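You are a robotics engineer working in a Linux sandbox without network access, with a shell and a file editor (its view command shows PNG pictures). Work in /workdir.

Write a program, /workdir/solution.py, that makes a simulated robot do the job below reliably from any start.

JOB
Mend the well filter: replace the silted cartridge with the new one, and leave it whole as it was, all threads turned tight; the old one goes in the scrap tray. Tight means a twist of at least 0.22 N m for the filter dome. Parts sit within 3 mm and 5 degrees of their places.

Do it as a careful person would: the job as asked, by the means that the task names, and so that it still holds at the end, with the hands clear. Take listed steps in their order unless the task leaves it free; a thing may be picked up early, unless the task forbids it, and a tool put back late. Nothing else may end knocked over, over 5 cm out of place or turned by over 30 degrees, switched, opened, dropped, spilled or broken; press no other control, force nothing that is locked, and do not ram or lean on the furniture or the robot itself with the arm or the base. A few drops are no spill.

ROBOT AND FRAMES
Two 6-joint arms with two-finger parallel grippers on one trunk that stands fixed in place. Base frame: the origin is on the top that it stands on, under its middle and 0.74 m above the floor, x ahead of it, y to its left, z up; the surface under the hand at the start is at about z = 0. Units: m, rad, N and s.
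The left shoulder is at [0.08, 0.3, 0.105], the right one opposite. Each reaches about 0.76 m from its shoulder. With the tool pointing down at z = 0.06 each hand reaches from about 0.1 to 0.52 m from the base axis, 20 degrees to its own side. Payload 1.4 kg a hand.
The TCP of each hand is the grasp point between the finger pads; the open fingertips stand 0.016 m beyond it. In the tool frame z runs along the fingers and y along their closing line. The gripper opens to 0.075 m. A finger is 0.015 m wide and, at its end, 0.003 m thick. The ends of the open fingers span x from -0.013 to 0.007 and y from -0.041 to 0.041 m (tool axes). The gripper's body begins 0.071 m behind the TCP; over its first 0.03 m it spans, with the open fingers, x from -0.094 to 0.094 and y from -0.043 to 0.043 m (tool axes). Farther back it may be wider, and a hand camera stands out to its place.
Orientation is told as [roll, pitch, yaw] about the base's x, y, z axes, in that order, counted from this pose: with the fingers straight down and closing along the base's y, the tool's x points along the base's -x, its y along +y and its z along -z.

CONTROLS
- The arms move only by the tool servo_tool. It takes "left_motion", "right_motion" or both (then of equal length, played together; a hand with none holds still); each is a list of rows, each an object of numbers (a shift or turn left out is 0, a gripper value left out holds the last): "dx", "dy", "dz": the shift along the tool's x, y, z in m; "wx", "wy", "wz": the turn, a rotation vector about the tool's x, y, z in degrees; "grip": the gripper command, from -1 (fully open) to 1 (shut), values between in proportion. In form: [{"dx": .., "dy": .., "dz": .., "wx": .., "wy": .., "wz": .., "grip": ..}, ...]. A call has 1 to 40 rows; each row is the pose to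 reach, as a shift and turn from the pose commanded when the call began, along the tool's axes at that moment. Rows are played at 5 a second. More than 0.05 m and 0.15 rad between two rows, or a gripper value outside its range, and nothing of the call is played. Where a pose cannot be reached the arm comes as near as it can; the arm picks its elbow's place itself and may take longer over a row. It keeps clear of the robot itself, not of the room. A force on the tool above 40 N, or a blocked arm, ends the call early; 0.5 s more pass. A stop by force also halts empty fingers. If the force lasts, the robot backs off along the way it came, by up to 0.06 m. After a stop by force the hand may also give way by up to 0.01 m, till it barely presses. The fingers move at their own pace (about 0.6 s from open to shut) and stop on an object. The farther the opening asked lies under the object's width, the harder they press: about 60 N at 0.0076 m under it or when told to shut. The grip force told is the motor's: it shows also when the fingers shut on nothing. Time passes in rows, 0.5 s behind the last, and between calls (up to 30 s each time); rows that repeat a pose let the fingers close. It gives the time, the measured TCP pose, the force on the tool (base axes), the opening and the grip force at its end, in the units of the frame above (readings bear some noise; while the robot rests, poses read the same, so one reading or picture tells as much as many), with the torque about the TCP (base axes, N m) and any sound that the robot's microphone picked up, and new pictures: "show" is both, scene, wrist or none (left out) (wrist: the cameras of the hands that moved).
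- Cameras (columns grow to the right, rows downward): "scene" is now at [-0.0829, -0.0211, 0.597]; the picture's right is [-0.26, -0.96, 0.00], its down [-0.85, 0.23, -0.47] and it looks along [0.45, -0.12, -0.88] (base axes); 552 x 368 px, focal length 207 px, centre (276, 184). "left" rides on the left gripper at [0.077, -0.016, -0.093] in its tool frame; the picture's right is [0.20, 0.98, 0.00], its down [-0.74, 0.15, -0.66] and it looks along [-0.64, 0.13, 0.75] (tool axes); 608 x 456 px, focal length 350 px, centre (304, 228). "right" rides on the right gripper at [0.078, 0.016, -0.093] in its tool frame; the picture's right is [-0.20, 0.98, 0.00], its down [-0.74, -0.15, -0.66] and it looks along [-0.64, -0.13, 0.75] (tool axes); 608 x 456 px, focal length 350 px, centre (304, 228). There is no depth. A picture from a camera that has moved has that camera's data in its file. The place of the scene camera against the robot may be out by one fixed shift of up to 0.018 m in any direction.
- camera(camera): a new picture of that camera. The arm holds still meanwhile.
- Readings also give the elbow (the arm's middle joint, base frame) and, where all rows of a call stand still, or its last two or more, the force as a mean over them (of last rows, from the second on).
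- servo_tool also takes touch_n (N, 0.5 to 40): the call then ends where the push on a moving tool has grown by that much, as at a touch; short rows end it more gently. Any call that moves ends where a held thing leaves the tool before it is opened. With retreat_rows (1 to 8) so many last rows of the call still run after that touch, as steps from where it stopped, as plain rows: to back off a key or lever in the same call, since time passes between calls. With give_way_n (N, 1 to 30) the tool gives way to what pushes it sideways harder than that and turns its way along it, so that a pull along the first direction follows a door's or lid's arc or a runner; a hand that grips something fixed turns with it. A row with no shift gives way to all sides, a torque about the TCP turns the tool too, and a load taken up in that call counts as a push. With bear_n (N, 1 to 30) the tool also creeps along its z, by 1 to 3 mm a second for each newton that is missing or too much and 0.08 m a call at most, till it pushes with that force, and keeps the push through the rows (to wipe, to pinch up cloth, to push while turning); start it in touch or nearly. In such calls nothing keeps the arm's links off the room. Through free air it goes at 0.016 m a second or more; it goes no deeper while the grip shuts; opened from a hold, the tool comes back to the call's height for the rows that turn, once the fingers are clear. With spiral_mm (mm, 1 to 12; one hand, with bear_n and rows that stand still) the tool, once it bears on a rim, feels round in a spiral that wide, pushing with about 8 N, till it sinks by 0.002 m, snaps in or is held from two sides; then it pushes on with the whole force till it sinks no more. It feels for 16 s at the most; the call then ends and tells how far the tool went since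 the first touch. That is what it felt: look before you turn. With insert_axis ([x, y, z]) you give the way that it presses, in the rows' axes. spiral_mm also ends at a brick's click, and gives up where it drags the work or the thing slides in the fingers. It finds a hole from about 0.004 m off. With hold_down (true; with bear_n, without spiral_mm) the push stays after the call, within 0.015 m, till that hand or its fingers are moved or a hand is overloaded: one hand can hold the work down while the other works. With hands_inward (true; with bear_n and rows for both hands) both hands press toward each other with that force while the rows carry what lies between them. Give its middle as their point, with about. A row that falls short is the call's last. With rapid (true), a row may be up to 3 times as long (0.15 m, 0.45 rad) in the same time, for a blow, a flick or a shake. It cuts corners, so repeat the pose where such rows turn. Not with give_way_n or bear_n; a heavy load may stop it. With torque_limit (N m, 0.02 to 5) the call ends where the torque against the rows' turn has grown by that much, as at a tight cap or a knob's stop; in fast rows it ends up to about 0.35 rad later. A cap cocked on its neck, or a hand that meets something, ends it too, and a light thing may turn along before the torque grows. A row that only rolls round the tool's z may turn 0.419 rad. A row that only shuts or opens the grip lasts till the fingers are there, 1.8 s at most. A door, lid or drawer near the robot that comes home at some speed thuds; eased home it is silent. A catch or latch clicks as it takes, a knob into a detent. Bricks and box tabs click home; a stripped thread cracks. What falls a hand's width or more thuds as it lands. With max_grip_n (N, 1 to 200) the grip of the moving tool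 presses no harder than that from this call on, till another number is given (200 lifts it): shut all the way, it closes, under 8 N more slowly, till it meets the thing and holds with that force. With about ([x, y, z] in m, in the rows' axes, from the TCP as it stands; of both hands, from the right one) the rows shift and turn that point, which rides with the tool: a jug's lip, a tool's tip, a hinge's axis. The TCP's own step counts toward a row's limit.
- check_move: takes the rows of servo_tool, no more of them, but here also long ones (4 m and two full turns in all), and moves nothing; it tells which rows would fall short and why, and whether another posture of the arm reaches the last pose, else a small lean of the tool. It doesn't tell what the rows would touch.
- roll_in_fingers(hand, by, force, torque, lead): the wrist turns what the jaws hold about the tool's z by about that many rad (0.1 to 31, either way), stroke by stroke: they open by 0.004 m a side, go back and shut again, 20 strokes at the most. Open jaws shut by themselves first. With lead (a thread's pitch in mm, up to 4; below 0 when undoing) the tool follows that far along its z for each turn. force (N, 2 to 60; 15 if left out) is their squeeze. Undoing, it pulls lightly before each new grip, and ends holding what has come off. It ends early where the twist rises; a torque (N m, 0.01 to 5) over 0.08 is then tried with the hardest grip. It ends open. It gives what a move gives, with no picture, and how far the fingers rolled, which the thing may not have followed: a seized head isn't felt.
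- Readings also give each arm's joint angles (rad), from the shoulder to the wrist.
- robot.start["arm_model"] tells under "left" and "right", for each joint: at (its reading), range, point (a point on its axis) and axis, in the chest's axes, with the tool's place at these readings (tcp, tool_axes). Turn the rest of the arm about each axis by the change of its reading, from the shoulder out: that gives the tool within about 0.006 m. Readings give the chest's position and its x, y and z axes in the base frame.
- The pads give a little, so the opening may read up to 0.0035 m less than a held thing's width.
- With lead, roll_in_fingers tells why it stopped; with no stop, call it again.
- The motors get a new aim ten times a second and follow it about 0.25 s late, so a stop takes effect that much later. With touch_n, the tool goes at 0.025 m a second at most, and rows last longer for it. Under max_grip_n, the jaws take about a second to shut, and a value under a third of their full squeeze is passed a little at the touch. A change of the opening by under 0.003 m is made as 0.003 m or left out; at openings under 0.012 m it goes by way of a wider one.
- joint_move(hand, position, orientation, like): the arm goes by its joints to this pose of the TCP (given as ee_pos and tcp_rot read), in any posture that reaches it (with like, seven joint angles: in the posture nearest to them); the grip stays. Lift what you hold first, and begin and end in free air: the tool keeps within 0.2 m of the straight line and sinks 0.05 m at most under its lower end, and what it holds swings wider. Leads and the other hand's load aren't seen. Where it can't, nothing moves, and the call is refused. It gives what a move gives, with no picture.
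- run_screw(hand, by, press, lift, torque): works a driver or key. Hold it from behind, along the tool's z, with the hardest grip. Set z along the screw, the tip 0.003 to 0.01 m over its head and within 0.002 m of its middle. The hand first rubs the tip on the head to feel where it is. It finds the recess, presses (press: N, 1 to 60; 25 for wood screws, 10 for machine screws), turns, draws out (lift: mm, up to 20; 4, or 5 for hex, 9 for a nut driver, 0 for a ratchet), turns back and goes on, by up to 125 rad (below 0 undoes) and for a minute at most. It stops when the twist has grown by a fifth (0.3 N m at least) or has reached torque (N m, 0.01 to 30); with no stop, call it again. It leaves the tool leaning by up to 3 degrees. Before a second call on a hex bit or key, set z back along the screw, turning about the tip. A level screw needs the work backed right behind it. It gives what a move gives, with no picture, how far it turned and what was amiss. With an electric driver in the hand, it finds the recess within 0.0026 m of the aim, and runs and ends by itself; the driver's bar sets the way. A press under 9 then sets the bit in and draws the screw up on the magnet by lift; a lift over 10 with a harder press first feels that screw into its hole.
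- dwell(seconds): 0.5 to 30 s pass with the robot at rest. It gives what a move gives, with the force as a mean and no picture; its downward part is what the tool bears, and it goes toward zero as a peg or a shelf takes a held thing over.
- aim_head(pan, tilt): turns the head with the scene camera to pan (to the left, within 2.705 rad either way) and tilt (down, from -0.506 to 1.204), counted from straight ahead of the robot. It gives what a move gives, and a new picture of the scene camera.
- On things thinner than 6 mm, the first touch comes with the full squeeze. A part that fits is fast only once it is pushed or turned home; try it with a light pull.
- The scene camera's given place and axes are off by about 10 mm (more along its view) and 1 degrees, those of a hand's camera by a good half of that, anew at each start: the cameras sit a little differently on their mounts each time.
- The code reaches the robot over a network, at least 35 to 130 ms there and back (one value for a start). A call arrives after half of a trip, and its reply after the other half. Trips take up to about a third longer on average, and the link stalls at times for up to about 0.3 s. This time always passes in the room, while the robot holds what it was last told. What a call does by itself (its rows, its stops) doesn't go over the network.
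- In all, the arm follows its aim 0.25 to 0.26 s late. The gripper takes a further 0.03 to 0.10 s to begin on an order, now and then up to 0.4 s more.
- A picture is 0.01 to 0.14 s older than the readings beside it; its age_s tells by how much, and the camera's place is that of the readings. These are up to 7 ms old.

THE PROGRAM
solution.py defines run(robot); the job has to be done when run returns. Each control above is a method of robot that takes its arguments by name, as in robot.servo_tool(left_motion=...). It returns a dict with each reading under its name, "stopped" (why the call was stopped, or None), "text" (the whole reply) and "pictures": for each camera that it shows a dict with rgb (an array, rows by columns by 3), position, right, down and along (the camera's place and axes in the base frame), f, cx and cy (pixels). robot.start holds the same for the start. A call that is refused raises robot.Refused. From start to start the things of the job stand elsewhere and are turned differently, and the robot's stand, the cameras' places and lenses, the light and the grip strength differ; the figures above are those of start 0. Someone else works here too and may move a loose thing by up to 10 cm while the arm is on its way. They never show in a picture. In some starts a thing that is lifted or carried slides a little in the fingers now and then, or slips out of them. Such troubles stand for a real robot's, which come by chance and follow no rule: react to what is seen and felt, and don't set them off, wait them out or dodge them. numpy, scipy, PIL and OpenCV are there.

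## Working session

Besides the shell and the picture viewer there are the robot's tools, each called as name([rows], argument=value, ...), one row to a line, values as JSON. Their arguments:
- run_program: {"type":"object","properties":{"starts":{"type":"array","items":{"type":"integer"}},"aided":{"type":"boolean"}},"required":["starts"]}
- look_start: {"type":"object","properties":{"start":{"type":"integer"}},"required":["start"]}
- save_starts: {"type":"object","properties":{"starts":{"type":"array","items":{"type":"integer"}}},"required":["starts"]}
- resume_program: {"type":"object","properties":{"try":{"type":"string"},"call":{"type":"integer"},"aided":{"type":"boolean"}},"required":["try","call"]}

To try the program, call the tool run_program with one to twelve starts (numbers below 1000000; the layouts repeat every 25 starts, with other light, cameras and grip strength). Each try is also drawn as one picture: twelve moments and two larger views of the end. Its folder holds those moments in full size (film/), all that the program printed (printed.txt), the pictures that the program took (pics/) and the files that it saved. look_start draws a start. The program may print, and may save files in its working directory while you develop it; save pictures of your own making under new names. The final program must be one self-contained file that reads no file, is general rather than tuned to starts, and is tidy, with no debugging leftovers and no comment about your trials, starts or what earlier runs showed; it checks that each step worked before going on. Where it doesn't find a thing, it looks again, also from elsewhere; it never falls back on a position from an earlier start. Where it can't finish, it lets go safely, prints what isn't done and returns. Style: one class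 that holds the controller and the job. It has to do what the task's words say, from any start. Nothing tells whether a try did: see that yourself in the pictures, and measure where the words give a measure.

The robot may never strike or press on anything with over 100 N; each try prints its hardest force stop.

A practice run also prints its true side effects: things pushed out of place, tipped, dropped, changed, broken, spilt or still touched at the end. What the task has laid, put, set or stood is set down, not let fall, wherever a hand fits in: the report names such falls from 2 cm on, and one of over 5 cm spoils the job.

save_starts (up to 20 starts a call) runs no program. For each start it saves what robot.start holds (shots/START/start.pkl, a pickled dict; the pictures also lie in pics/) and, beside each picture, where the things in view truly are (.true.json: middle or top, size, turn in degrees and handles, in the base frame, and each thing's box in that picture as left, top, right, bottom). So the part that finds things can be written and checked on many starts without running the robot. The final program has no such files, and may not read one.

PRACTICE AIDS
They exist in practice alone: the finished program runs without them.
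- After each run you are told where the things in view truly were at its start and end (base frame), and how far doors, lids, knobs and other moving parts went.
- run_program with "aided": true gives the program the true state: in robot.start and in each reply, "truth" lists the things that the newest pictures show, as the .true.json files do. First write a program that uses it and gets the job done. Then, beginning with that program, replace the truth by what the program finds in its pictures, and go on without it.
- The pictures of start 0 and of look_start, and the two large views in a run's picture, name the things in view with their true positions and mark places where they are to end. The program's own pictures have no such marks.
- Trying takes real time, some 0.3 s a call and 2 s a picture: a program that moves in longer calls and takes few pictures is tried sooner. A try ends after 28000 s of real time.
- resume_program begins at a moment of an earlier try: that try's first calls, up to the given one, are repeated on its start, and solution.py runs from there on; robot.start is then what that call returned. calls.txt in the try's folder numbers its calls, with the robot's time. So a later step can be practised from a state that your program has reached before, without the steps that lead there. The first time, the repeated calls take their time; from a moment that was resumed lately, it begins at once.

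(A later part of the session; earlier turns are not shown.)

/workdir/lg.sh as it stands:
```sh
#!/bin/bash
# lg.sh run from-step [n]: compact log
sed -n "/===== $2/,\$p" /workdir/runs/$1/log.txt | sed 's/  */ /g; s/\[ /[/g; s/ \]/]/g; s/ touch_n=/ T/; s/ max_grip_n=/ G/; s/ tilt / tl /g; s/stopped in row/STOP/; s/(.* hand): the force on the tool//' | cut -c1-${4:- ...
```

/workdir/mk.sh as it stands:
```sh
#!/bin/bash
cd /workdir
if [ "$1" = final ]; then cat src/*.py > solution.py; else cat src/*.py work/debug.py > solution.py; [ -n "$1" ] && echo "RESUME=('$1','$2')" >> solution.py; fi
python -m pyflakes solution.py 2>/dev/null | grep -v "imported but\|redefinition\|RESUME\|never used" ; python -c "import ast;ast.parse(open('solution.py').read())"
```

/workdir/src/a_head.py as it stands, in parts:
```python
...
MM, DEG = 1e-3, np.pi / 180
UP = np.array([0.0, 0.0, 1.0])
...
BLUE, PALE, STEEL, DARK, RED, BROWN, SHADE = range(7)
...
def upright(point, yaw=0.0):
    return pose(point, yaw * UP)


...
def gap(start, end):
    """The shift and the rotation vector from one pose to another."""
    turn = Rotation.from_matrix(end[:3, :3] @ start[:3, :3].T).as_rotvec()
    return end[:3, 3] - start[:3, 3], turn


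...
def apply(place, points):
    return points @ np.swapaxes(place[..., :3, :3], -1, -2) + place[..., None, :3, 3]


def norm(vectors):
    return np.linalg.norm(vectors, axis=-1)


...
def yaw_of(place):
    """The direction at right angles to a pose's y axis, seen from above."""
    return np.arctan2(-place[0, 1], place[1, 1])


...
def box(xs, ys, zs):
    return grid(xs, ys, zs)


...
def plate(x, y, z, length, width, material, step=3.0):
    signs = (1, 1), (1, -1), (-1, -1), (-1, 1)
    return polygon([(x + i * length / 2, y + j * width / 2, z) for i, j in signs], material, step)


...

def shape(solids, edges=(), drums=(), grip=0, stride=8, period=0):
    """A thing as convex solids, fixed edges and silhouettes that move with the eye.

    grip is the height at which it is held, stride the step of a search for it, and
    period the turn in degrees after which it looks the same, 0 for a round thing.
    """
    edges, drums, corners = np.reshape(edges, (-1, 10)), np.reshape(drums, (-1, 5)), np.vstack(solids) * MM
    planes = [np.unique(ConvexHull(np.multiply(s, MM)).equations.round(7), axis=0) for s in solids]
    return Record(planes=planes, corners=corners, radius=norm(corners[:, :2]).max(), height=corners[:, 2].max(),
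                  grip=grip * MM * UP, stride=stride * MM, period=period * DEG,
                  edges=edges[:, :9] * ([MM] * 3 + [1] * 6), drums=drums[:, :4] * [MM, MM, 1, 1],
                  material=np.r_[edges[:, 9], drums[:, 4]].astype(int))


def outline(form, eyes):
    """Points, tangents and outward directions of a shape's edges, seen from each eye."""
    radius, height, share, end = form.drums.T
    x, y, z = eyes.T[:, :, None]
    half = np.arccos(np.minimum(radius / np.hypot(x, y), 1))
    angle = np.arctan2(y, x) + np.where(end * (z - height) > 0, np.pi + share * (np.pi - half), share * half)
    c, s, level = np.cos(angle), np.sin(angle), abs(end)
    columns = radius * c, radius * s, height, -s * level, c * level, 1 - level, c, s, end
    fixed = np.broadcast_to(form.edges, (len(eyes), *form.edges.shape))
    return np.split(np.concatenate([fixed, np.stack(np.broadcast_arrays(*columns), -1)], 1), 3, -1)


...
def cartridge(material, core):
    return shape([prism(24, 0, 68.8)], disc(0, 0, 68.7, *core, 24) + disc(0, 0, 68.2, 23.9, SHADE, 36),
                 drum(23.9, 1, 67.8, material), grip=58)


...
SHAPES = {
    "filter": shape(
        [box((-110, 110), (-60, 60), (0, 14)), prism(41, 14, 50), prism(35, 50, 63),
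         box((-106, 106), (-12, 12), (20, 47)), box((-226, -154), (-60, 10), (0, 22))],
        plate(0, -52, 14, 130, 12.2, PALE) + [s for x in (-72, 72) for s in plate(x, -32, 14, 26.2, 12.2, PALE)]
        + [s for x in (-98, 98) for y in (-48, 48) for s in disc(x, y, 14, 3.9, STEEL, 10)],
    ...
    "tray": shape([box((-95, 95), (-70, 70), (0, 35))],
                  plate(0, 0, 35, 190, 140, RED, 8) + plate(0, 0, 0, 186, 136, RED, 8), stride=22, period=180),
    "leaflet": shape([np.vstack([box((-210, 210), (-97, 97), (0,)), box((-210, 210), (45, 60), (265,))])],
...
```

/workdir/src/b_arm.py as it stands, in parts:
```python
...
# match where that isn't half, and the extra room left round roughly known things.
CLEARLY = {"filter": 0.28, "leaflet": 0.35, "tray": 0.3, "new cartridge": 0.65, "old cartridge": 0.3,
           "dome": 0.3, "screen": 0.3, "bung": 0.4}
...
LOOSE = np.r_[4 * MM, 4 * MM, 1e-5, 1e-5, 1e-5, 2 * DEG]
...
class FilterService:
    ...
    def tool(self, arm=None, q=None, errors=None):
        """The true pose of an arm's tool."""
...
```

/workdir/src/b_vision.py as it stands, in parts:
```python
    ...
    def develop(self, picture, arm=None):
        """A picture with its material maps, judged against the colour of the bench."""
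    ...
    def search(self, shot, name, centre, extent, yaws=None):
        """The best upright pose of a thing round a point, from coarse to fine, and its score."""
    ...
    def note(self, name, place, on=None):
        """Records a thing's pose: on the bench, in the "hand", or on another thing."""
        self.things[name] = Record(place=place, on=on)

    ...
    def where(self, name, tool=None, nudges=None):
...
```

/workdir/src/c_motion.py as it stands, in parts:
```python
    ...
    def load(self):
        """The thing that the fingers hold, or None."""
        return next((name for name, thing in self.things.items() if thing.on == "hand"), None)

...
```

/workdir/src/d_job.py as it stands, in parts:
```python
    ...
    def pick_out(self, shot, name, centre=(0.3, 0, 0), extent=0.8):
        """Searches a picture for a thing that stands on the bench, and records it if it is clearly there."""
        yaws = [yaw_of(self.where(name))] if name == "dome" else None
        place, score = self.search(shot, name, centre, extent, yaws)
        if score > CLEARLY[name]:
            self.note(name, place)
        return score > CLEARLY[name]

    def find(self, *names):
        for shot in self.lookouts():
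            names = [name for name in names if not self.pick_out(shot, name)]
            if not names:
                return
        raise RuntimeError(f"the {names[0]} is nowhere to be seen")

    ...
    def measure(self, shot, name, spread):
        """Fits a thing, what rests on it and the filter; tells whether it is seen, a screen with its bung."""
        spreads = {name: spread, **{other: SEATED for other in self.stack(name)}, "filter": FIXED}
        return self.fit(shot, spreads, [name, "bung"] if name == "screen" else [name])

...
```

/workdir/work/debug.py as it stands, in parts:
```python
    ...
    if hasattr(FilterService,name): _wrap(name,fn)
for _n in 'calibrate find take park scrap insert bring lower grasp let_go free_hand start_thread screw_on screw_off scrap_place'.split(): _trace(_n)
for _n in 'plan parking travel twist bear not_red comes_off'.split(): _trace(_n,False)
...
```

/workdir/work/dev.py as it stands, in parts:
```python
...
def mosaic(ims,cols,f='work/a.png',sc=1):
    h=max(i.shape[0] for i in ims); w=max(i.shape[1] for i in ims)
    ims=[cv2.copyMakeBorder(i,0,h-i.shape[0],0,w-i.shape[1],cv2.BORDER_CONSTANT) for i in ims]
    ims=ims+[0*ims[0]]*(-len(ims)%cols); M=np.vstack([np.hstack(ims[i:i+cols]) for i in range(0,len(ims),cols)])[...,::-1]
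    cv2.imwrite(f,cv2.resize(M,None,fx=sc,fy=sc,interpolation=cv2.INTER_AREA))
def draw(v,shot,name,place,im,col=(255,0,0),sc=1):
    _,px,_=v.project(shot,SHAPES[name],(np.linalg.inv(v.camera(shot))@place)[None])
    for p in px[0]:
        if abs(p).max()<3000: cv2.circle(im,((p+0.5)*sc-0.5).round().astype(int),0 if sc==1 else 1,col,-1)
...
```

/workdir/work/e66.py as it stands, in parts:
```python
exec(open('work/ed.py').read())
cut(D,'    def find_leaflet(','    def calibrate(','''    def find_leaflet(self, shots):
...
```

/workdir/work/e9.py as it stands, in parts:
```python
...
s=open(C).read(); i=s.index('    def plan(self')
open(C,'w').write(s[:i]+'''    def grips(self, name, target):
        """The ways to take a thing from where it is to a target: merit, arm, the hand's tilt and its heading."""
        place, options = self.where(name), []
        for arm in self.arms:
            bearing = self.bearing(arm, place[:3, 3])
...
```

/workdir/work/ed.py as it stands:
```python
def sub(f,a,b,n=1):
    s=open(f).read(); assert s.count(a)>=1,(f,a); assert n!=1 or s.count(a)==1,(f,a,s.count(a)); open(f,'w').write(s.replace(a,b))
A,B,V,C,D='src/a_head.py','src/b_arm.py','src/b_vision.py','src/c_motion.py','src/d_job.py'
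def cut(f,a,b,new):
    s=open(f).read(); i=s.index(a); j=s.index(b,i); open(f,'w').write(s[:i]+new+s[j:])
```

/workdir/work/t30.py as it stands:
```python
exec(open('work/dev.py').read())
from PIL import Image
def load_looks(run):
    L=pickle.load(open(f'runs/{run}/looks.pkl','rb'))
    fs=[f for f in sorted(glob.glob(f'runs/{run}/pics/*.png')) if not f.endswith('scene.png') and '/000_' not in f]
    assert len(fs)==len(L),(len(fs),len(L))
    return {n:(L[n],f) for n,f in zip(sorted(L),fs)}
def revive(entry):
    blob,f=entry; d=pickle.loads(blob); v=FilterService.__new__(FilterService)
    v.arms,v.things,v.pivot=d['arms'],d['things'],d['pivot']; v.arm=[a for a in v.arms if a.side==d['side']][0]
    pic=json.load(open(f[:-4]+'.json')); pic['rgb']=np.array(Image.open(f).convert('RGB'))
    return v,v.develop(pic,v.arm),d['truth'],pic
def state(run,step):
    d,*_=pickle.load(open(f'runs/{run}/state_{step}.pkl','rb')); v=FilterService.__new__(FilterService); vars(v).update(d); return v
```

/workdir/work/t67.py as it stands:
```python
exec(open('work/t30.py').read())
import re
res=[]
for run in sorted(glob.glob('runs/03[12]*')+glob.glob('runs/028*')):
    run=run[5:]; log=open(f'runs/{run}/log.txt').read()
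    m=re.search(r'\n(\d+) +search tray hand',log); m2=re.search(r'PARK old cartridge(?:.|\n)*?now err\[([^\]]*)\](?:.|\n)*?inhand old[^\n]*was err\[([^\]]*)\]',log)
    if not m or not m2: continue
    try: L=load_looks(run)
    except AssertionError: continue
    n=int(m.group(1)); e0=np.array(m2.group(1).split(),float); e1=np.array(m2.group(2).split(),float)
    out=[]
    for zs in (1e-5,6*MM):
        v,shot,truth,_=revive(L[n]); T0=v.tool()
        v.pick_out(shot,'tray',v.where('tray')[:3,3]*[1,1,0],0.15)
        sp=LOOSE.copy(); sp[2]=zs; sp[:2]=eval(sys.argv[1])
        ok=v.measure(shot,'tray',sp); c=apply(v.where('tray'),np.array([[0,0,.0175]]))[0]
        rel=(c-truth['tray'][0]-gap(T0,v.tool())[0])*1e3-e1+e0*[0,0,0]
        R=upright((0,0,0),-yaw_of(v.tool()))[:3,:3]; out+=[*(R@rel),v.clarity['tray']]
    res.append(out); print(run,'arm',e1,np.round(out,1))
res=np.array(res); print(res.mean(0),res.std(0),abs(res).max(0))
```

```bash
cd /workdir && sed -i "s|log=open(f'runs/{run}/log.txt').read()|log=open(f'runs/{run}/log.txt').read(); log=log[log.find('SCRAP_PLACE'):]|" work/t67.py && python work/t67.py "4*MM"; ./lg.sh 032_start127 refit_the_dome 60 175 | grep -v " n=[0-9]* T10" | head -40
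```

```text
031_start100 arm [-4.  -2.4  2.1] [ 2.5  1.5 -6.2  0.8  0.5  1.4 -6.6  0.7]
031_start102 arm [ 0.5  1.3 -4.3] [-13.    5.3   7.3   0.6  -9.3   4.    0.1   0.7]
031_start103 arm [ 0.4 -2.  -1.1] [ -9.2   4.2   0.6   0.5 -10.2   4.8  -3.    0.7]
031_start104 arm [ 1.1 -0.1  0.8] [ 2.1  2.3 -2.3  0.8  2.7  2.4 -3.6  0.8]
031_start110 arm [0.9 0.9 0.5] [-3.  -0.7 -1.7  0.8 -3.2 -0.7 -2.1  0.8]
031_start113 arm [0.  1.7 1.4] [ 0.3 -3.7 -2.7  0.8  1.1 -4.1 -3.7  0.7]
031_start114 arm [-1.4  0.  -0. ] [-8.4  2.9 -1.8  0.5 -8.5  2.9 -2.4  0.6]
031_start115 arm [0.1 0.8 0.5] [-1.8 -1.5 -1.3  0.5 -2.4 -1.2 -2.4  0.5]
031_start116 arm [-10.2  -2.7   1.1] [ 3.4  2.1 -6.3  0.8  1.   2.4 -6.5  0.7]
031_start121 arm [-6.8 -4.2  1.3] [ 1.4 -1.6 -4.2  0.8  1.  -1.5 -4.6  0.8]
031_start122 arm [ 2.1 -1.9  3.1] [13.9 -5.6 -3.6  0.3 13.9 -5.6 -3.6  0.3]
032_start125 arm [-0.2 -2.5  0.3] [-5.1  0.2 -3.   0.6 -5.3  0.2 -3.5  0.7]
032_start126 arm [-0.2  0.7 -5. ] [-12.4   5.3   7.    0.7  -9.6   4.3   1.1   0.6]
032_start127 arm [-1.2 -0.7 -8.2] [-14.5   6.5  11.3   0.6 -10.3   4.8   3.1   0.6]
032_start129 arm [ 1.  -1.3 -3.4] [-10.2   1.2   2.9   0.5 -11.4  -0.8  -1.3   0.6]
032_start135 arm [-2.8 -0.9  1.7] [ 0.5  1.4 -5.1  0.6  0.4  1.1 -6.5  0.8]
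032_start138 arm [-0.4  1.5  1.4] [ 0.6 -1.7 -3.5  0.7  0.6 -1.8 -4.   0.7]
032_start140 arm [0.  0.6 1. ] [-0.1 -0.3 -2.7  0.8  2.7 -0.1 -3.9  0.8]
032_start141 arm [-7.4 -1.5 -0.7] [-4.7  1.6 -3.7  0.6 -4.9  1.9 -4.7  0.7]
032_start146 arm [-5.5 -4.1  0.7] [-2.1 -0.9 -3.7  0.6 -2.3 -1.1 -4.6  0.6]
032_start147 arm [-8.7 -3.9 -0. ] [-5.6  3.2 -3.7  0.8 -5.8  3.2 -3.9  0.8]
[-3.121  1.034 -1.256  0.658 -2.825  0.791 -3.176  0.683] [6.554 2.97  4.533 0.127 5.938 2.784 2.357 0.124] [14.536  6.469 11.343  0.833 13.87   5.598  6.587  0.849]
294 ===== refit_the_dome
294 TAKE dome @[209.2 -210.5 62.] [794s]
294 plan -> (right 0.384 1.312)
295 t=584 r n=14 [-75.6 183.9 142.7] yaw 75 tl 22.2 F [1 3 3] Mz 0.05 w 0.0751 
296 search dome hand 0.68 [-68.6 210.4 0.] 75
296 fit True {'filter': 0.0, 'dome': 0.87} tool [-0.1 -0.1 0.1] moved [2.1 2.2 -0.] err[-0.4 0.4 -0.5] tl 0.0/0 dyaw 0 true 121
296 fit True {'filter': 0.0, 'dome': 0.86} tool [-0. -0. 0.] moved [-0. 0. -0.1] err[-0.4 0.4 -0.6] tl 0.0/0 dyaw 0 true 121
297 t=585 r n=2 [-64.6 212.8 135.2] yaw 75 tl 22.1 F [-2 -4 -3] Mz 0.01 w 0.0751 
297 GRASP dome @[142.8 2.2 96.9] [801s]
300 t=590 r n=1 [-65.1 212.6 97.5] yaw 76 tl 22.1 F [0 4 3] Mz -0.09 w 0.0751 
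301 t=591 r n=2 [-66.9 212.3 96.2] yaw 76 tl 22.1 F [2 5 2] Mz -0.08 w 0.0751 
302 t=593 r n=4 G200 [-66.5 213. 96.3] yaw 76 tl 22.3 F [-3 -5 0] Mz -0.04 w 0.0124 
303 t=594 r n=3 [-67.2 211.9 103.5] yaw 76 tl 21.8 F [0 -2 -6] Mz -0.05 w 0.0124 <dome err[-1.1 -0.2 -0.3] tl 0.5/0 dyaw 0 true 122>
304 t=596 r n=3 [-66.6 213.2 112.5] yaw 76 tl 22.4 F [-1 1 -4] Mz -0.07 w 0.0124 <dome err[-1.4 -0.3 -0.4] tl 0.1/0 dyaw 0 true 122>
305 t=597 r n=3 [-66.3 214.1 120.9] yaw 76 tl 22.7 F [0 1 -1] Mz -0.03 w 0.0 <dome err[-0.2 -5.2 24.1] tl 0.4/0 dyaw 1 true 121> STOP 3 (right hand): the held thing left the t
305 FREE_HAND [811s]
306 t=599 r n=2 [-66.3 214.1 120.9] yaw 76 tl 22.6 F [1 0 0] Mz 0.01 w 0.0751 
307 t=600 r n=2 [-65.9 217.2 150.8] yaw 76 tl 23.6 F [0 -4 -2] Mz 0.01 w 0.0751 
307 TAKE dome @[209.2 -210.5 62.] [813s]
307 plan -> (right 0.384 1.333)
308 t=604 r n=6 [-74.1 181. 142.8] yaw 76 tl 20.9 F [0 4 4] Mz -0.01 w 0.0751 
309 search dome hand 0.68 [-66.1 216.4 0.] 76
309 fit True {'filter': 0.0, 'dome': 0.87} tool [-0. -0.1 -0.1] moved [0. 3.1 0.] err[-0.1 0.2 -0.5] tl 0.0/0 dyaw 1 true 121
309 fit True {'filter': 0.0, 'dome': 0.86} tool [-0. -0. 0.] moved [-0. 0. -0.] err[-0.1 0.2 -0.5] tl 0.0/0 dyaw 1 true 121
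310 t=605 r n=2 [-67.7 218.3 136.9] yaw 76 tl 22.1 F [0 -5 -4] Mz 0.09 w 0.0751 
310 GRASP dome @[143.2 8.9 97.] [819s]
313 t=610 r n=1 [-65.2 220.1 97.9] yaw 76 tl 22.2 F [-2 -2 -3] Mz -0.01 w 0.0751 
314 t=611 r n=2 [-65.7 219.3 97.4] yaw 76 tl 22.1 F [2 4 1] Mz -0.01 w 0.0751 
315 t=613 r n=4 G200 [-66. 219.2 97.4] yaw 77 tl 22.0 F [1 3 0] Mz 0.02 w 0.0124 
316 t=614 r n=3 [-65.7 218.3 102.7] yaw 76 tl 21.7 F [-1 0 -5] Mz -0.02 w 0.0124 <dome err[0.2 1.1 -0.2] tl 0.3/0 dyaw 0 true 122>
317 t=616 r n=4 [-65.4 220.5 114.9] yaw 77 tl 21.9 F [0 -4 -4] Mz 0.04 w 0.0124 <dome err[-0.5 0.4 -1.] tl 0.1/0 dyaw 1 true 122>
318 t=617 r n=3 [-66.1 218.7 120.9] yaw 77 tl 21.9 F [0 0 -5] Mz -0.03 w 0.0124 <dome err[-1.1 0.6 -0.] tl 0.1/0 dyaw 1 true 122>
318 INSERT dome @[209.2 -210.5 62.] [829s]
318 BRING dome @[209.2 -210.5 62.] [829s]
319 inhand dome 0.27 slid [-0.5 -0. 0.] 0.9 was err[-1.1 0.6 -0.] tl 0.1/0 dyaw 1 true 122 now err[-1.1 0.3 0.2] tl 1.0/0 dyaw 1 true 122
320 t=622 r n=20 [-1.6 -0.8 231.1] yaw 30 tl 23.0 F [0 0 2] Mz 0.02 w 0.0124 <dome err[-0.1 -0.2 -0.6] tl 0.2/1 dyaw 1 true 76>
321 inhand dome 0.24 slid [-0. -0.1 0.1] -0.1 was err[-0.1 -0.2 -0.6] tl 0.2/1 dyaw 1 true 76 now err[0.1 -0.3 -0.6] tl 0.3/1 dyaw 1 true 76
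321 bring -> (0.539 shot)
321 LOWER dome @[209.2 -210.5 62.] 0.539 [839s]
322 t=624 r n=2 [-0.4 -0.6 225.5] yaw 31 tl 22.4 F [0 1 3] Mz -0.01 w 0.0124 <dome err[0. -0.5 -0.3] tl 0.4/0 dyaw 0 true 77>
```

```bash
cd /workdir && cat > work/t68.py <<'E'
exec(open('work/t30.py').read())
import re
ims=[]
for run in sys.argv[1:]:
    log=open(f'runs/{run}/log.txt').read(); log=log[log.find('SCRAP_PLACE'):]
    n=int(re.search(r'\n(\d+) +search tray hand',log).group(1)); L=load_looks(run)
    v,shot,truth,pic=revive(L[n]); v.pick_out(shot,'tray',v.where('tray')[:3,3]*[1,1,0],0.15); ok=v.measure(shot,'tray',LOOSE); print(run,ok,v.clarity)
    sc=1.4; im=cv2.resize((255*(pic['rgb']/255.)**.7).astype(np.uint8),None,fx=sc,fy=sc,interpolation=cv2.INTER_CUBIC); draw(v,shot,'tray',v.where('tray'),im,(0,255,0),sc); ims.append(im[:520])
mosaic(ims,2)
E
python work/t68.py 031_start103 032_start127 032_start138 032_start125
```

```text
031_start103 False {'filter': 0, 'tray': np.float64(0.4805194805194805)}
032_start127 True {'filter': 0, 'tray': np.float64(0.618421052631579)}
032_start138 True {'filter': 0, 'tray': np.float64(0.7142857142857143)}
032_start125 True {'filter': 0, 'tray': np.float64(0.6376811594202898)}
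```

View /workdir/work/a.png

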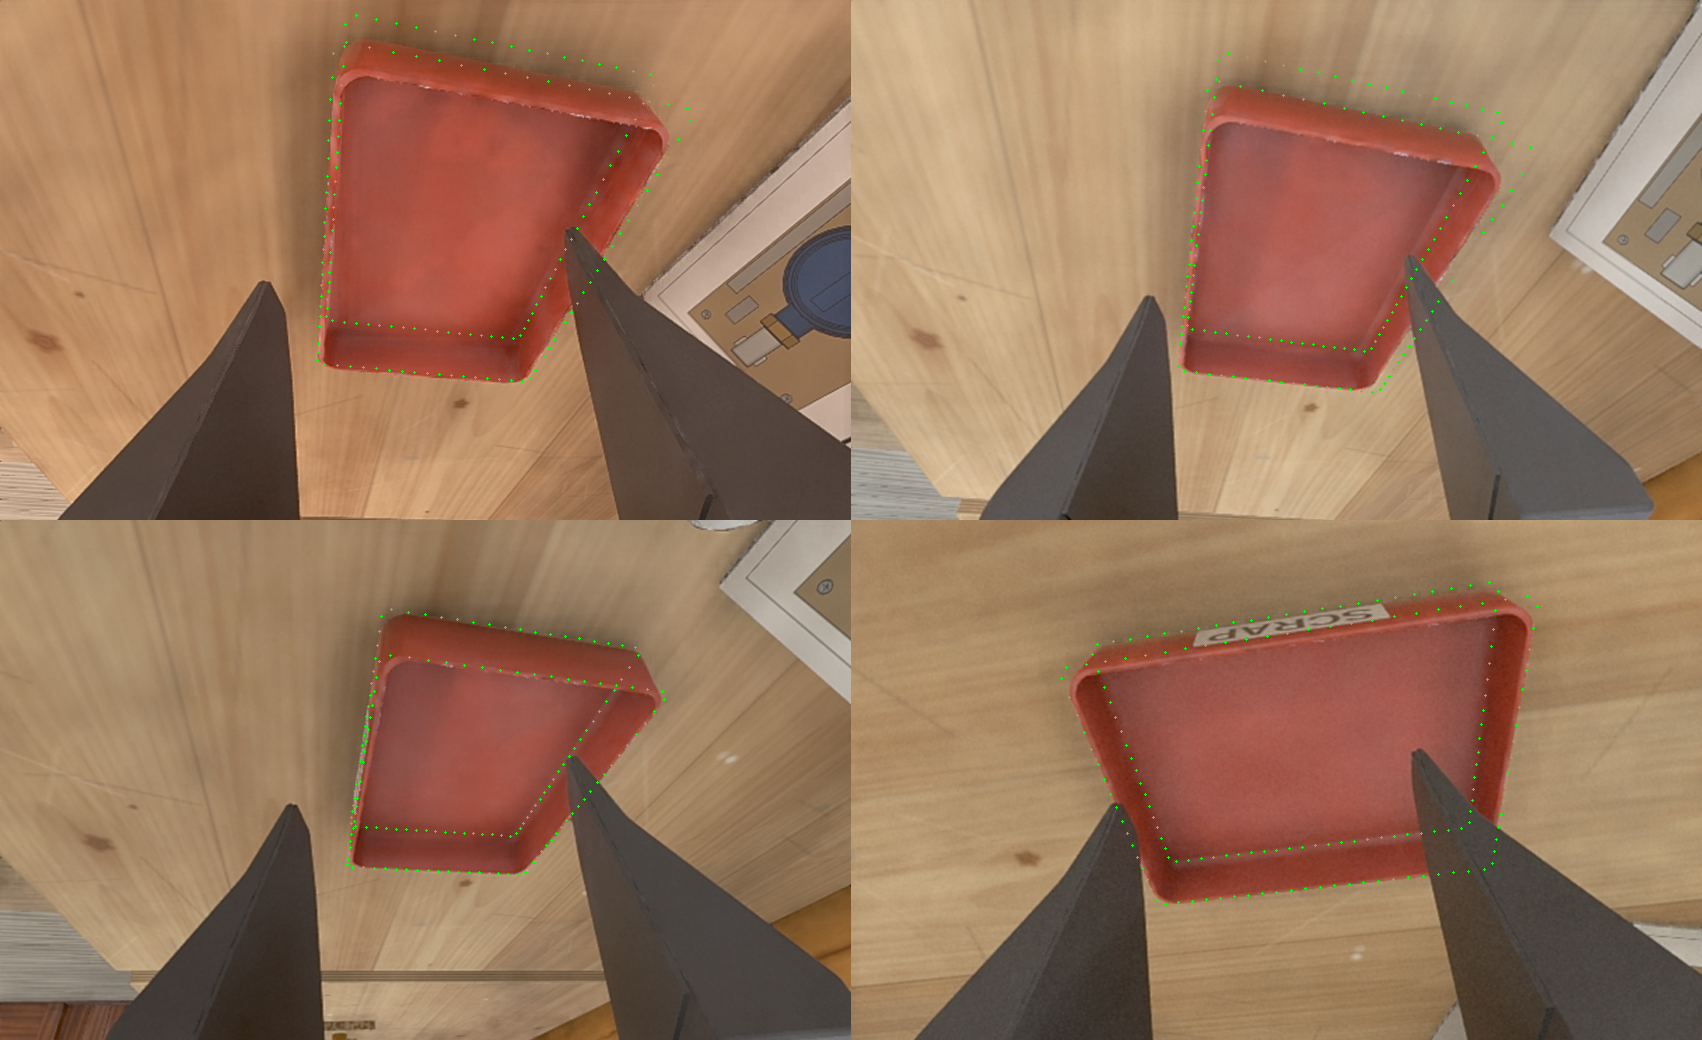

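```bash
cd /workdir && cat > work/e69.py <<'E'
exec(open('work/ed.py').read())
sub(A,'''def shape(solids, edges=(), drums=(), grip=0, stride=8, period=0):''','''def shape(solids, edges=(), drums=(), wall=0, grip=0, stride=8, period=0):''')
sub(A,'''    grip is the height at which it is held, stride the step of a search for it, and
    period the turn in degrees after which it looks the same, 0 for a round thing.
''','''    Where the edges top a wall of some height, those that face the eye drop to its foot.
    grip is the height at which the thing is held, stride the step of a search for it,
    and period the turn in degrees after which it looks the same, 0 for a round thing.
''')
sub(A,'''grip=grip * MM * UP, stride''','''wall=wall * MM, grip=grip * MM * UP, stride''')
sub(A,'''    fixed = np.broadcast_to(form.edges, (len(eyes), *form.edges.shape))
''','''    fixed = np.repeat(form.edges[None], len(eyes), 0)
    fixed[..., 2] -= form.wall * (((eyes[:, None] - fixed[..., :3]) * fixed[..., 6:]).sum(-1) > 0)
''')
sub(A,'''                  plate(0, 0, 35, 190, 140, RED, 8) + plate(0, 0, 0, 186, 136, RED, 8), stride=22, period=180),''',
'''                  [s for s in plate(0, 0, 35, TL, TW, RED, 5) if abs(s[0]) < 83 or abs(s[1]) < 58],
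                  wall=TH, stride=22, period=180),''')
E
python work/e69.py; cat > work/t69.py <<'E'
TL,TW,TH=190,140,35
exec(open('work/t30.py').read())
import re
data=[]
for run in sorted(glob.glob('runs/03[12]*')):
    run=run[5:]; log=open(f'runs/{run}/log.txt').read(); log=log[log.find('SCRAP_PLACE'):]
    m=re.search(r'\n(\d+) +search tray hand',log); m2=re.search(r'PARK old cartridge(?:.|\n)*?now err\[([^\]]*)\](?:.|\n)*?inhand old[^\n]*was err\[([^\]]*)\]',log)
    if not m or not m2 or '122' in run: continue
    L=load_looks(run); data.append((run,L[int(m.group(1))],np.array(m2.group(2).split(),float)))
for TL,TW,top,TH,zs in eval(sys.argv[1]):
    SHAPES['tray']=shape([box((-95,95),(-70,70),(0,35))],[s for s in plate(0,0,top,TL,TW,RED,5) if abs(s[0])<83 or abs(s[1])<58],wall=TH,stride=22,period=180)
    res=[]
    for run,entry,e1 in data:
        v,shot,truth,_=revive(entry); T0=v.tool()
        P,sc=v.search(shot,'tray',v.where('tray')[:3,3]*[1,1,0],0.15); v.note('tray',P)
        sp=LOOSE.copy(); sp[2]=zs*MM+1e-5
        ok=v.measure(shot,'tray',sp); c=apply(v.where('tray'),np.array([[0,0,.0175]]))[0]
        rel=(c-truth['tray'][0]-gap(T0,v.tool())[0])*1e3-e1
        R=upright((0,0,0),-yaw_of(v.tool()))[:3,:3]; res.append([*(R@rel),v.clarity['tray'],sc])
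    res=np.array(res); print(TL,TW,top,TH,zs,'mean',res.mean(0).round(2),'sd',res.std(0).round(2),'min',res.min(0).round(2),'max',res.max(0)[:3].round(1),flush=True)
E
python work/t69.py "[(190,140,35,35,0),(190,140,35,35,6),(190,140,35,33,6),(189,139,35,33,6),(188,138,35,34,6),(190,140,34,32,6)]"
```

```text
190 140 35 35 0 mean [ 3.03  0.07 -3.19  0.87  0.87] sd [2.16 1.69 2.62 0.11 0.12] min [-2.62 -2.29 -6.34  0.54  0.6 ] max [7.1 3.  3.9]
190 140 35 35 6 mean [ 2.81  0.03 -4.35  0.89  0.87] sd [2.26 1.66 2.76 0.08 0.12] min [-2.51 -2.45 -8.38  0.67  0.6 ] max [7.2 3.2 2.9]
190 140 35 33 6 mean [ 2.06  0.12 -4.18  0.91  0.89] sd [1.9  1.48 2.81 0.05 0.12] min [-2.56 -2.11 -8.26  0.71  0.6 ] max [5.5 2.8 3.4]
189 139 35 33 6 mean [ 1.15  0.1  -3.04  0.9   0.92] sd [1.84 1.53 2.85 0.06 0.1 ] min [-3.46 -2.17 -7.01  0.71  0.66] max [4.2 2.9 4.4]
188 138 35 34 6 mean [-1.02  0.37 -1.47  0.92  0.94] sd [1.9  1.59 2.71 0.04 0.09] min [-5.75 -2.82 -4.56  0.82  0.71] max [2.6 2.9 6. ]
190 140 34 32 6 mean [ 1.97  0.19 -3.06  0.89  0.93] sd [1.42 1.5  2.74 0.07 0.09] min [-2.5  -2.18 -7.21  0.64  0.67] max [4.7 2.7 4.3]
```

```bash
cd /workdir && python work/t69.py "[(188,138,35,34,0),(188,138,35,34,3)]"; sed -i 's/plate(0, 0, 35, TL, TW, RED, 5)/plate(0, 0, 35, 188, 138, RED, 5)/; s/wall=TH,/wall=34,/' src/a_head.py; grep -n "LOOSE" src/*.py
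```

```text
188 138 35 34 0 mean [-1.19  0.33 -1.05  0.92  0.94] sd [1.86 1.61 2.72 0.04 0.09] min [-5.73 -2.89 -4.32  0.81  0.71] max [1.7 2.9 6.3]
188 138 35 34 3 mean [-1.12  0.35 -1.3   0.92  0.94] sd [1.85 1.6  2.71 0.04 0.09] min [-5.74 -2.85 -4.47  0.82  0.71] max [2.2 2.9 6.1]
src/b_arm.py:23:LOOSE = np.r_[4 * MM, 4 * MM, 1e-5, 1e-5, 1e-5, 2 * DEG]
src/d_job.py:86:        if not self.measure(shot, name, LOOSE if thing.on is None else SEATED):
src/d_job.py:231:            self.fit(shot, {"tray": LOOSE}, [])
```

```bash
cd /workdir && cat > work/t70.py <<'E'
exec(open('work/t30.py').read())
import re,collections
R=collections.defaultdict(list)
for run in sorted(glob.glob('runs/03[12]*')):
    run=run[5:]; log=open(f'runs/{run}/log.txt').read(); L=load_looks(run)
    for n,name,sc in re.findall(r'\n(\d+) +search ([a-z ]+) hand ([\d.]+)',log):
        if name=='filter': continue
        v,shot,truth,_=revive(L[int(n)])
        if name not in v.things: continue
        P,s=v.search(shot,name,v.where(name)[:3,3]*[1,1,0],0.06,[yaw_of(v.where(name))] if name=='dome' else None); v.note(name,P)
        ok=v.measure(shot,name,LOOSE); R[name].append((float(sc),s,v.clarity[name],ok))
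    try: v=state(run,'unscrew_the_dome')
    except Exception: continue
    tr={n:v.where(n) for n in('tray','new cartridge')}
    f=sorted(glob.glob(f'runs/{run}/pics/*scene.png'))[5]; pic=json.load(open(f[:-4]+'.json')); pic['rgb']=np.array(Image.open(f).convert('RGB')); shot=v.develop(pic)
    for name in tr:
        old=float(re.search(r'search '+name+r' scene ([\d.]+)',log).group(1)); P,s=v.search(shot,name,(0.3,0,0),0.8)
        R['scene '+name].append((old,s,norm(gap(P,tr[name])[0])*1e3,1))
for k,r in R.items():
    r=np.array(r,float); print(k,len(r),'mean',r.mean(0).round(2),'min',r.min(0).round(2),'max',r.max(0).round(2))
    if 'scene' in k: print(r[np.argsort(r[:,1])[:5],:3].round(2).tolist())
E
time python work/t70.py
```

```text
dome 45 mean [0.69 0.69 0.84 1.  ] min [0.66 0.66 0.73 1.  ] max [0.7  0.7  0.91 1.  ]
screen 43 mean [0.93 0.93 0.67 1.  ] min [0.75 0.75 0.44 1.  ] max [1.   1.   0.82 1.  ]
tray 40 mean [0.49 0.79 0.87 0.95] min [0.38 0.41 0.28 0.  ] max [0.69 1.   1.   1.  ]
new cartridge 23 mean [0.94 0.94 0.82 1.  ] min [0.84 0.83 0.72 1.  ] max [1.   1.   0.87 1.  ]
scene tray 23 mean [ 0.3   0.41 90.28  1.  ] min [0.   0.   2.75 1.  ] max [  0.5    0.83 510.53   1.  ]
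[[0.0, 0.0, 77.49], [0.0, 0.0, 456.88], [0.2, 0.01, 510.53], [0.0, 0.01, 27.08], [0.24, 0.01, 97.23]]
scene new cartridge 23 mean [  0.72   0.76 116.36   1.  ] min [0.22 0.31 0.   1.  ] max [  1.     1.   521.08   1.  ]
[[0.29, 0.31, 442.83], [0.32, 0.32, 483.65], [0.34, 0.34, 519.55], [0.34, 0.34, 483.5], [0.34, 0.34, 521.08]]
old cartridge 2 mean [0.84 0.81 0.79 1.  ] min [0.81 0.77 0.77 1.  ] max [0.87 0.84 0.81 1.  ]
real	1m9.145s
user	1m19.575s
sys	0m1.493s
```

```bash
cd /workdir && sed -i 's/"leaflet": 0.35, "tray": 0.3,/"leaflet": 0.35, "tray": 0.45,/' src/b_arm.py && sed -i 's/ start_thread screw_on/ screw_on/' work/debug.py && ./mk.sh
```

```text
(no output)
```

run_program(starts=[139,172,127,128,130,131,132,133,148,149,165,142], aided=true)

```text
start 139: the program ran to its end; ended at 659 s after 374 calls; force stops 0; side effects: none; picture: runs/033_start139/film.png
truly, at the start (base frame, m): new cartridge middle [0.239, -0.369, 0.035], turned 46.0 degrees; wire screen middle [0.247, -0.177, 0.071], turned -45.0 degrees; filter dome middle [0.247, -0.177, 0.102], turned -45.0 degrees; scrap tray middle [0.537, -0.438, 0.018], turned -45.0 degrees; leaflet middle [0.584, -0.111, 0.133], turned -37.0 degrees
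truly, at the end (base frame, m): wire screen middle [0.247, -0.177, 0.07], turned -45.0 degrees; filter dome middle [0.247, -0.177, 0.102], turned 30.0 degrees; silted cartridge middle [0.489, -0.419, 0.039], turned -92.0 degrees; leaflet middle [0.584, -0.111, 0.133], turned -37.0 degrees; scrap tray middle [0.537, -0.438, 0.018], turned -45.0 degrees
Trying again, because the dome can't be brought to its place.
calls 374 real 1117

start 172: the program ran to its end; ended at 715 s after 382 calls; force stops 0; side effects: none; picture: runs/033_start172/film.png
truly, at the start (base frame, m): new cartridge middle [0.324, 0.051, 0.035], turned 137.0 degrees; wire screen middle [0.2, 0.15, 0.071], turned -90.0 degrees; filter dome middle [0.2, 0.15, 0.102], turned -90.0 degrees; scrap top [0.22, -0.24, 0.004], turned -90.0 degrees; leaflet middle [0.517, 0.148, 0.133], turned -79.0 degrees; scrap tray middle [0.22, -0.24, 0.018], turned -90.0 degrees; seal grease box middle [0.615, -0.59, 0.028], turned -75.0 degrees
truly, at the end (base frame, m): wire screen middle [0.2, 0.15, 0.071], turned -76.0 degrees; filter dome middle [0.2, 0.15, 0.102], turned -46.0 degrees; silted cartridge middle [0.238, -0.195, 0.039], turned -97.0 degrees; scrap top [0.22, -0.24, 0.004], turned -90.0 degrees; leaflet middle [0.517, 0.148, 0.133], turned -79.0 degrees; scrap tray middle [0.22, -0.24, 0.018], turned -90.0 degrees; seal grease box middle [0.615, -0.59, 0.028], turned -75.0 degrees
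Trying again, because the new cartridge can't be brought to its place.
calls 382 real 1217

start 127: the program ran to its end; ended at 645 s after 335 calls; force stops 0; side effects: none; picture: runs/033_start127/film.png
truly, at the start (base frame, m): new cartridge middle [0.355, -0.348, 0.035], turned 86.0 degrees; wire screen middle [0.212, -0.212, 0.071], turned -45.0 degrees; filter dome middle [0.212, -0.212, 0.102], turned -45.0 degrees; scrap top [0.502, -0.474, 0.004], turned -45.0 degrees; leaflet middle [0.464, -0.139, 0.133], turned -39.0 degrees; scrap tray middle [0.502, -0.474, 0.018], turned -45.0 degrees
truly, at the end (base frame, m): wire screen middle [0.213, -0.213, 0.071], turned 10.0 degrees; filter dome middle [0.212, -0.212, 0.102], turned 30.0 degrees; silted cartridge middle [0.454, -0.455, 0.039], turned -128.0 degrees; leaflet middle [0.464, -0.139, 0.133], turned -39.0 degrees; scrap tray middle [0.502, -0.474, 0.018], turned -45.0 degrees
calls 335 real 1110

start 128: the program ran to its end; ended at 635 s after 344 calls; force stops 0; side effects: none; picture: runs/033_start128/film.png
truly, at the start (base frame, m): wire screen middle [0.212, -0.212, 0.071], turned -45.0 degrees; filter dome middle [0.212, -0.212, 0.102], turned -45.0 degrees; scrap top [0.502, -0.474, 0.004], turned -45.0 degrees; leaflet middle [0.582, -0.171, 0.133], turned -57.0 degrees; scrap tray middle [0.502, -0.474, 0.018], turned -45.0 degrees
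truly, at the end (base frame, m): wire screen middle [0.213, -0.212, 0.071], turned -45.0 degrees; filter dome middle [0.212, -0.212, 0.102], turned 46.0 degrees; silted cartridge middle [0.455, -0.456, 0.039], turned -150.0 degrees; leaflet middle [0.582, -0.171, 0.133], turned -57.0 degrees; scrap tray middle [0.502, -0.474, 0.018], turned -45.0 degrees
Trying again, because the dome slipped out of the fingers.
calls 344 real 1134

start 130: the program ran to its end; ended at 605 s after 342 calls; force stops 0; side effects: none; picture: runs/033_start130/film.png
truly, at the start (base frame, m): new cartridge middle [0.402, -0.3, 0.035], turned 156.0 degrees; wire screen middle [0.247, -0.177, 0.071], turned -45.0 degrees; filter dome middle [0.247, -0.177, 0.102], turned -45.0 degrees; scrap top [0.537, -0.438, 0.004], turned -45.0 degrees; scrap tray middle [0.537, -0.438, 0.018], turned -45.0 degrees; leaflet middle [0.513, 0.016, 0.133], turned -60.0 degrees
truly, at the end (base frame, m): wire screen middle [0.249, -0.177, 0.07], turned -44.0 degrees; filter dome middle [0.247, -0.177, 0.102], turned 31.0 degrees; silted cartridge middle [0.492, -0.421, 0.039], turned -91.0 degrees; scrap tray middle [0.537, -0.438, 0.018], turned -45.0 degrees; leaflet middle [0.513, 0.016, 0.133], turned -60.0 degrees
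calls 342 real 1067

start 131: the program ran to its end; ended at 633 s after 339 calls; force stops 0; side effects: none; picture: runs/033_start131/film.png
truly, at the start (base frame, m): new cartridge middle [0.474, -0.278, 0.035], turned 120.0 degrees; wire screen middle [0.247, -0.177, 0.071], turned -45.0 degrees; filter dome middle [0.247, -0.177, 0.102], turned -45.0 degrees; scrap tray middle [0.537, -0.438, 0.018], turned -45.0 degrees; leaflet middle [0.488, 0.0, 0.133], turned -40.0 degrees
truly, at the end (base frame, m): wire screen middle [0.248, -0.176, 0.071], turned -41.0 degrees; filter dome middle [0.247, -0.177, 0.102], turned 36.0 degrees; silted cartridge middle [0.487, -0.421, 0.039], turned -78.0 degrees; scrap tray middle [0.537, -0.438, 0.018], turned -45.0 degrees; leaflet middle [0.488, 0.0, 0.133], turned -40.0 degrees
calls 339 real 1154

start 132: the program ran to its end; ended at 633 s after 329 calls; force stops 0; side effects: none; picture: runs/033_start132/film.png
truly, at the start (base frame, m): new cartridge middle [0.256, -0.377, 0.035], turned 35.0 degrees; wire screen middle [0.247, -0.177, 0.071], turned -45.0 degrees; filter dome middle [0.247, -0.177, 0.102], turned -45.0 degrees; scrap tray middle [0.537, -0.438, 0.018], turned -45.0 degrees; leaflet middle [0.612, -0.146, 0.133], turned -45.0 degrees
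truly, at the end (base frame, m): wire screen middle [0.249, -0.176, 0.071], turned -46.0 degrees; filter dome middle [0.247, -0.177, 0.102], turned 32.0 degrees; silted cartridge middle [0.49, -0.42, 0.039], turned -79.0 degrees; leaflet middle [0.612, -0.146, 0.133], turned -45.0 degrees; scrap tray middle [0.537, -0.438, 0.018], turned -45.0 degrees
calls 329 real 1075

start 133: the program ran to its end; ended at 623 s after 347 calls; force stops 0; side effects: none; picture: runs/033_start133/film.png
truly, at the start (base frame, m): new cartridge middle [0.39, -0.314, 0.035], turned 94.0 degrees; wire screen middle [0.247, -0.177, 0.071], turned -45.0 degrees; filter dome middle [0.247, -0.177, 0.102], turned -45.0 degrees; scrap tray middle [0.537, -0.438, 0.018], turned -45.0 degrees; leaflet middle [0.517, 0.011, 0.133], turned -50.0 degrees
truly, at the end (base frame, m): wire screen middle [0.247, -0.177, 0.071], turned 3.0 degrees; filter dome middle [0.247, -0.177, 0.102], turned 41.0 degrees; silted cartridge middle [0.495, -0.422, 0.039], turned -103.0 degrees; scrap tray middle [0.537, -0.438, 0.018], turned -45.0 degrees; leaflet middle [0.517, 0.011, 0.133], turned -50.0 degrees
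calls 347 real 1100

start 148: the program ran to its end; ended at 660 s after 359 calls; force stops 0; side effects: none; picture: runs/033_start148/film.png
truly, at the start (base frame, m): new cartridge middle [0.098, 0.064, 0.035], turned -157.0 degrees; wire screen middle [0.25, 0.1, 0.071], turned -90.0 degrees; filter dome middle [0.25, 0.1, 0.102], turned -90.0 degrees; silted cartridge middle [0.25, 0.1, 0.063], turned -90.0 degrees; scrap top [0.27, -0.29, 0.004], turned -90.0 degrees; scrap tray middle [0.27, -0.29, 0.018], turned -90.0 degrees; leaflet middle [0.571, -0.056, 0.133], turned -96.0 degrees; seal grease box middle [0.665, -0.64, 0.028], turned -75.0 degrees
truly, at the end (base frame, m): new cartridge middle [0.25, 0.1, 0.063], turned -161.0 degrees; wire screen middle [0.251, 0.101, 0.071], turned -155.0 degrees; filter dome middle [0.25, 0.1, 0.102], turned -46.0 degrees; silted cartridge middle [0.271, -0.29, 0.039], turned -121.0 degrees; scrap top [0.27, -0.29, 0.004], turned -90.0 degrees; scrap tray middle [0.27, -0.29, 0.018], turned -90.0 degrees; leaflet middle [0.571, -0.056, 0.133], turned -96.0 degrees
calls 359 real 1166

start 149: the program ran to its end; ended at 681 s after 361 calls; force stops 0; side effects: none; picture: runs/033_start149/film.png
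truly, at the start (base frame, m): new cartridge middle [0.103, 0.058, 0.035], turned -110.0 degrees; wire screen middle [0.25, 0.1, 0.071], turned -90.0 degrees; filter dome middle [0.25, 0.1, 0.102], turned -90.0 degrees; scrap top [0.27, -0.29, 0.004], turned -90.0 degrees; scrap tray middle [0.27, -0.29, 0.018], turned -90.0 degrees; leaflet middle [0.57, 0.083, 0.133], turned -103.0 degrees; seal grease box middle [0.665, -0.64, 0.028], turned -75.0 degrees
truly, at the end (base frame, m): wire screen middle [0.25, 0.098, 0.071], turned -90.0 degrees; filter dome middle [0.25, 0.1, 0.102], turned -45.0 degrees; silted cartridge middle [0.268, -0.29, 0.039], turned -104.0 degrees; scrap top [0.27, -0.29, 0.004], turned -90.0 degrees; scrap tray middle [0.27, -0.29, 0.018], turned -90.0 degrees; leaflet middle [0.57, 0.083, 0.133], turned -103.0 degrees
calls 361 real 1116

start 165: the program ran to its end; ended at 621 s after 349 calls; force stops 0; side effects: none; picture: runs/033_start165/film.png
truly, at the start (base frame, m): new cartridge middle [0.319, 0.386, 0.035], turned 40.0 degrees; wire screen middle [0.389, 0.318, 0.071], turned -135.0 degrees; sealing bung middle [0.389, 0.318, 0.106], turned -135.0 degrees; filter dome middle [0.389, 0.318, 0.102], turned -135.0 degrees; silted cartridge middle [0.389, 0.318, 0.063], turned -135.0 degrees; scrap top [0.214, 0.1, 0.004], turned 126.0 degrees; scrap tray middle [0.214, 0.1, 0.018], turned 126.0 degrees; leaflet middle [0.569, 0.02, 0.133], turned -148.0 degrees
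truly, at the end (base frame, m): wire screen middle [0.389, 0.318, 0.071], turned -135.0 degrees; filter dome middle [0.389, 0.318, 0.102], turned 3.0 degrees; silted cartridge middle [0.213, 0.102, 0.039], turned 167.0 degrees; leaflet middle [0.569, 0.02, 0.133], turned -148.0 degrees; scrap tray middle [0.214, 0.1, 0.018], turned 126.0 degrees
calls 349 real 1124

start 142: the program ran to its end; ended at 629 s after 336 calls; force stops 0; side effects: none; picture: runs/033_start142/film.png
truly, at the start (base frame, m): new cartridge middle [0.364, -0.36, 0.035], turned -145.0 degrees; wire screen middle [0.212, -0.212, 0.071], turned -45.0 degrees; filter dome middle [0.212, -0.212, 0.102], turned -45.0 degrees; scrap top [0.502, -0.474, 0.004], turned -45.0 degrees; leaflet middle [0.571, -0.137, 0.133], turned -57.0 degrees; scrap tray middle [0.502, -0.474, 0.018], turned -45.0 degrees
truly, at the end (base frame, m): wire screen middle [0.211, -0.213, 0.071], turned -46.0 degrees; filter dome middle [0.212, -0.212, 0.102], turned 30.0 degrees; silted cartridge middle [0.463, -0.449, 0.039], turned -148.0 degrees; leaflet middle [0.571, -0.137, 0.133], turned -57.0 degrees; scrap tray middle [0.502, -0.474, 0.018], turned -45.0 degrees
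calls 336 real 1193
```

```bash
cd /workdir && for s in 139 172; do echo "## $s"; ./lg.sh 033_start$s survey 900 175 | grep -B22 -m1 "FREE_HAND" | grep -v " n=[0-9]* T10" | grep -v " t=" ; ./lg.sh 033_start$s survey 900 175 | grep -A60 -m1 "FREE_HAND" | grep "plan\|parking\|bring"; done
```

```text
## 139
247 search dome hand 0.65 [-23.3 177.5 0.] 69
247 fit True {'filter': 0.0, 'dome': 0.8} tool [-0.1 -0. 0.6] moved [1. 2. -0.] err[1.3 0.3 -0.5] tl 0.0/0 dyaw 0 true 114
247 fit True {'filter': 0.0, 'dome': 0.81} tool [-0.1 -0. 0.] moved [-0. 0.1 -0.1] err[1.3 0.4 -0.6] tl 0.1/0 dyaw 0 true 114
247 plan -> (right 0.332 1.201)
249 search dome hand 0.68 [-23.4 175.6 0.] 69
249 fit True {'filter': 0.0, 'dome': 0.88} tool [-0.1 -0.1 0.] moved [1.2 3. -0.] err[1.5 -0.6 -0.5] tl 0.0/0 dyaw 0 true 114
249 fit True {'filter': 0.0, 'dome': 0.87} tool [-0. -0. 0.] moved [-0. 0.1 -0.1] err[1.5 -0.6 -0.6] tl 0.0/0 dyaw 0 true 114
250 GRASP dome @[230.6 -12.2 96.9] [779s]
259 INSERT dome @[252.7 -190.8 62.] [793s]
259 BRING dome @[252.7 -190.8 62.] [793s]
260 inhand dome 0.25 slid [-1.2 -0.6 0.3] -0.1 was err[0.7 0.1 -0.3] tl 0.1/0 dyaw 1 true 115 now err[1.7 1.2 -0.2] tl 0.1/0 dyaw 1 true 115
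260 FREE_HAND [795s]
261 parking -> @[322. -375.1 0.]
264 bring -> (-0.279 shot)
274 plan -> (right 0.384 -0.270)
290 bring -> (0.516 shot)
## 172
196 fit True {'filter': 0.51, 'old ca': 0.82} tool [-0.7 -0.2 -0.1] moved [1.8 0.5 0.7] err[-7.2 -2. 0.7] tl 0.2/0
196 ===== fit_the_new_cartridge
196 TAKE new cartridge @[194. 164.2 28.] [708s]
196 plan -> (right 0.384 0.951)
198 search new cartridge hand 0.94 [116. -105.3 0.] 0
198 fit True {'filter': 0.33, 'new ca': 0.77} tool [0.5 0.7 1.1] moved [3.5 1.5 -0.] err[-2.6 -2.4 -0.] tl 0.0/0
199 GRASP new cartridge @[313.5 60.5 58.] [717s]
208 INSERT new cartridge @[194. 164.2 28.] [731s]
208 BRING new cartridge @[194. 164.2 28.] [731s]
209 inhand new cartridge 0.34 slid [-1.2 1.6 -2.1] -2.1 was err[-2.4 -4.7 -1.9] tl 0.1/0 now err[-2.9 -2.8 0.6] tl 2.1/0
209 FREE_HAND [733s]
210 parking -> @[53.3 126.9 0.]
213 bring -> (1.586 shot)
223 plan -> (right 0.384 2.808)
239 bring -> (1.290 shot)
```

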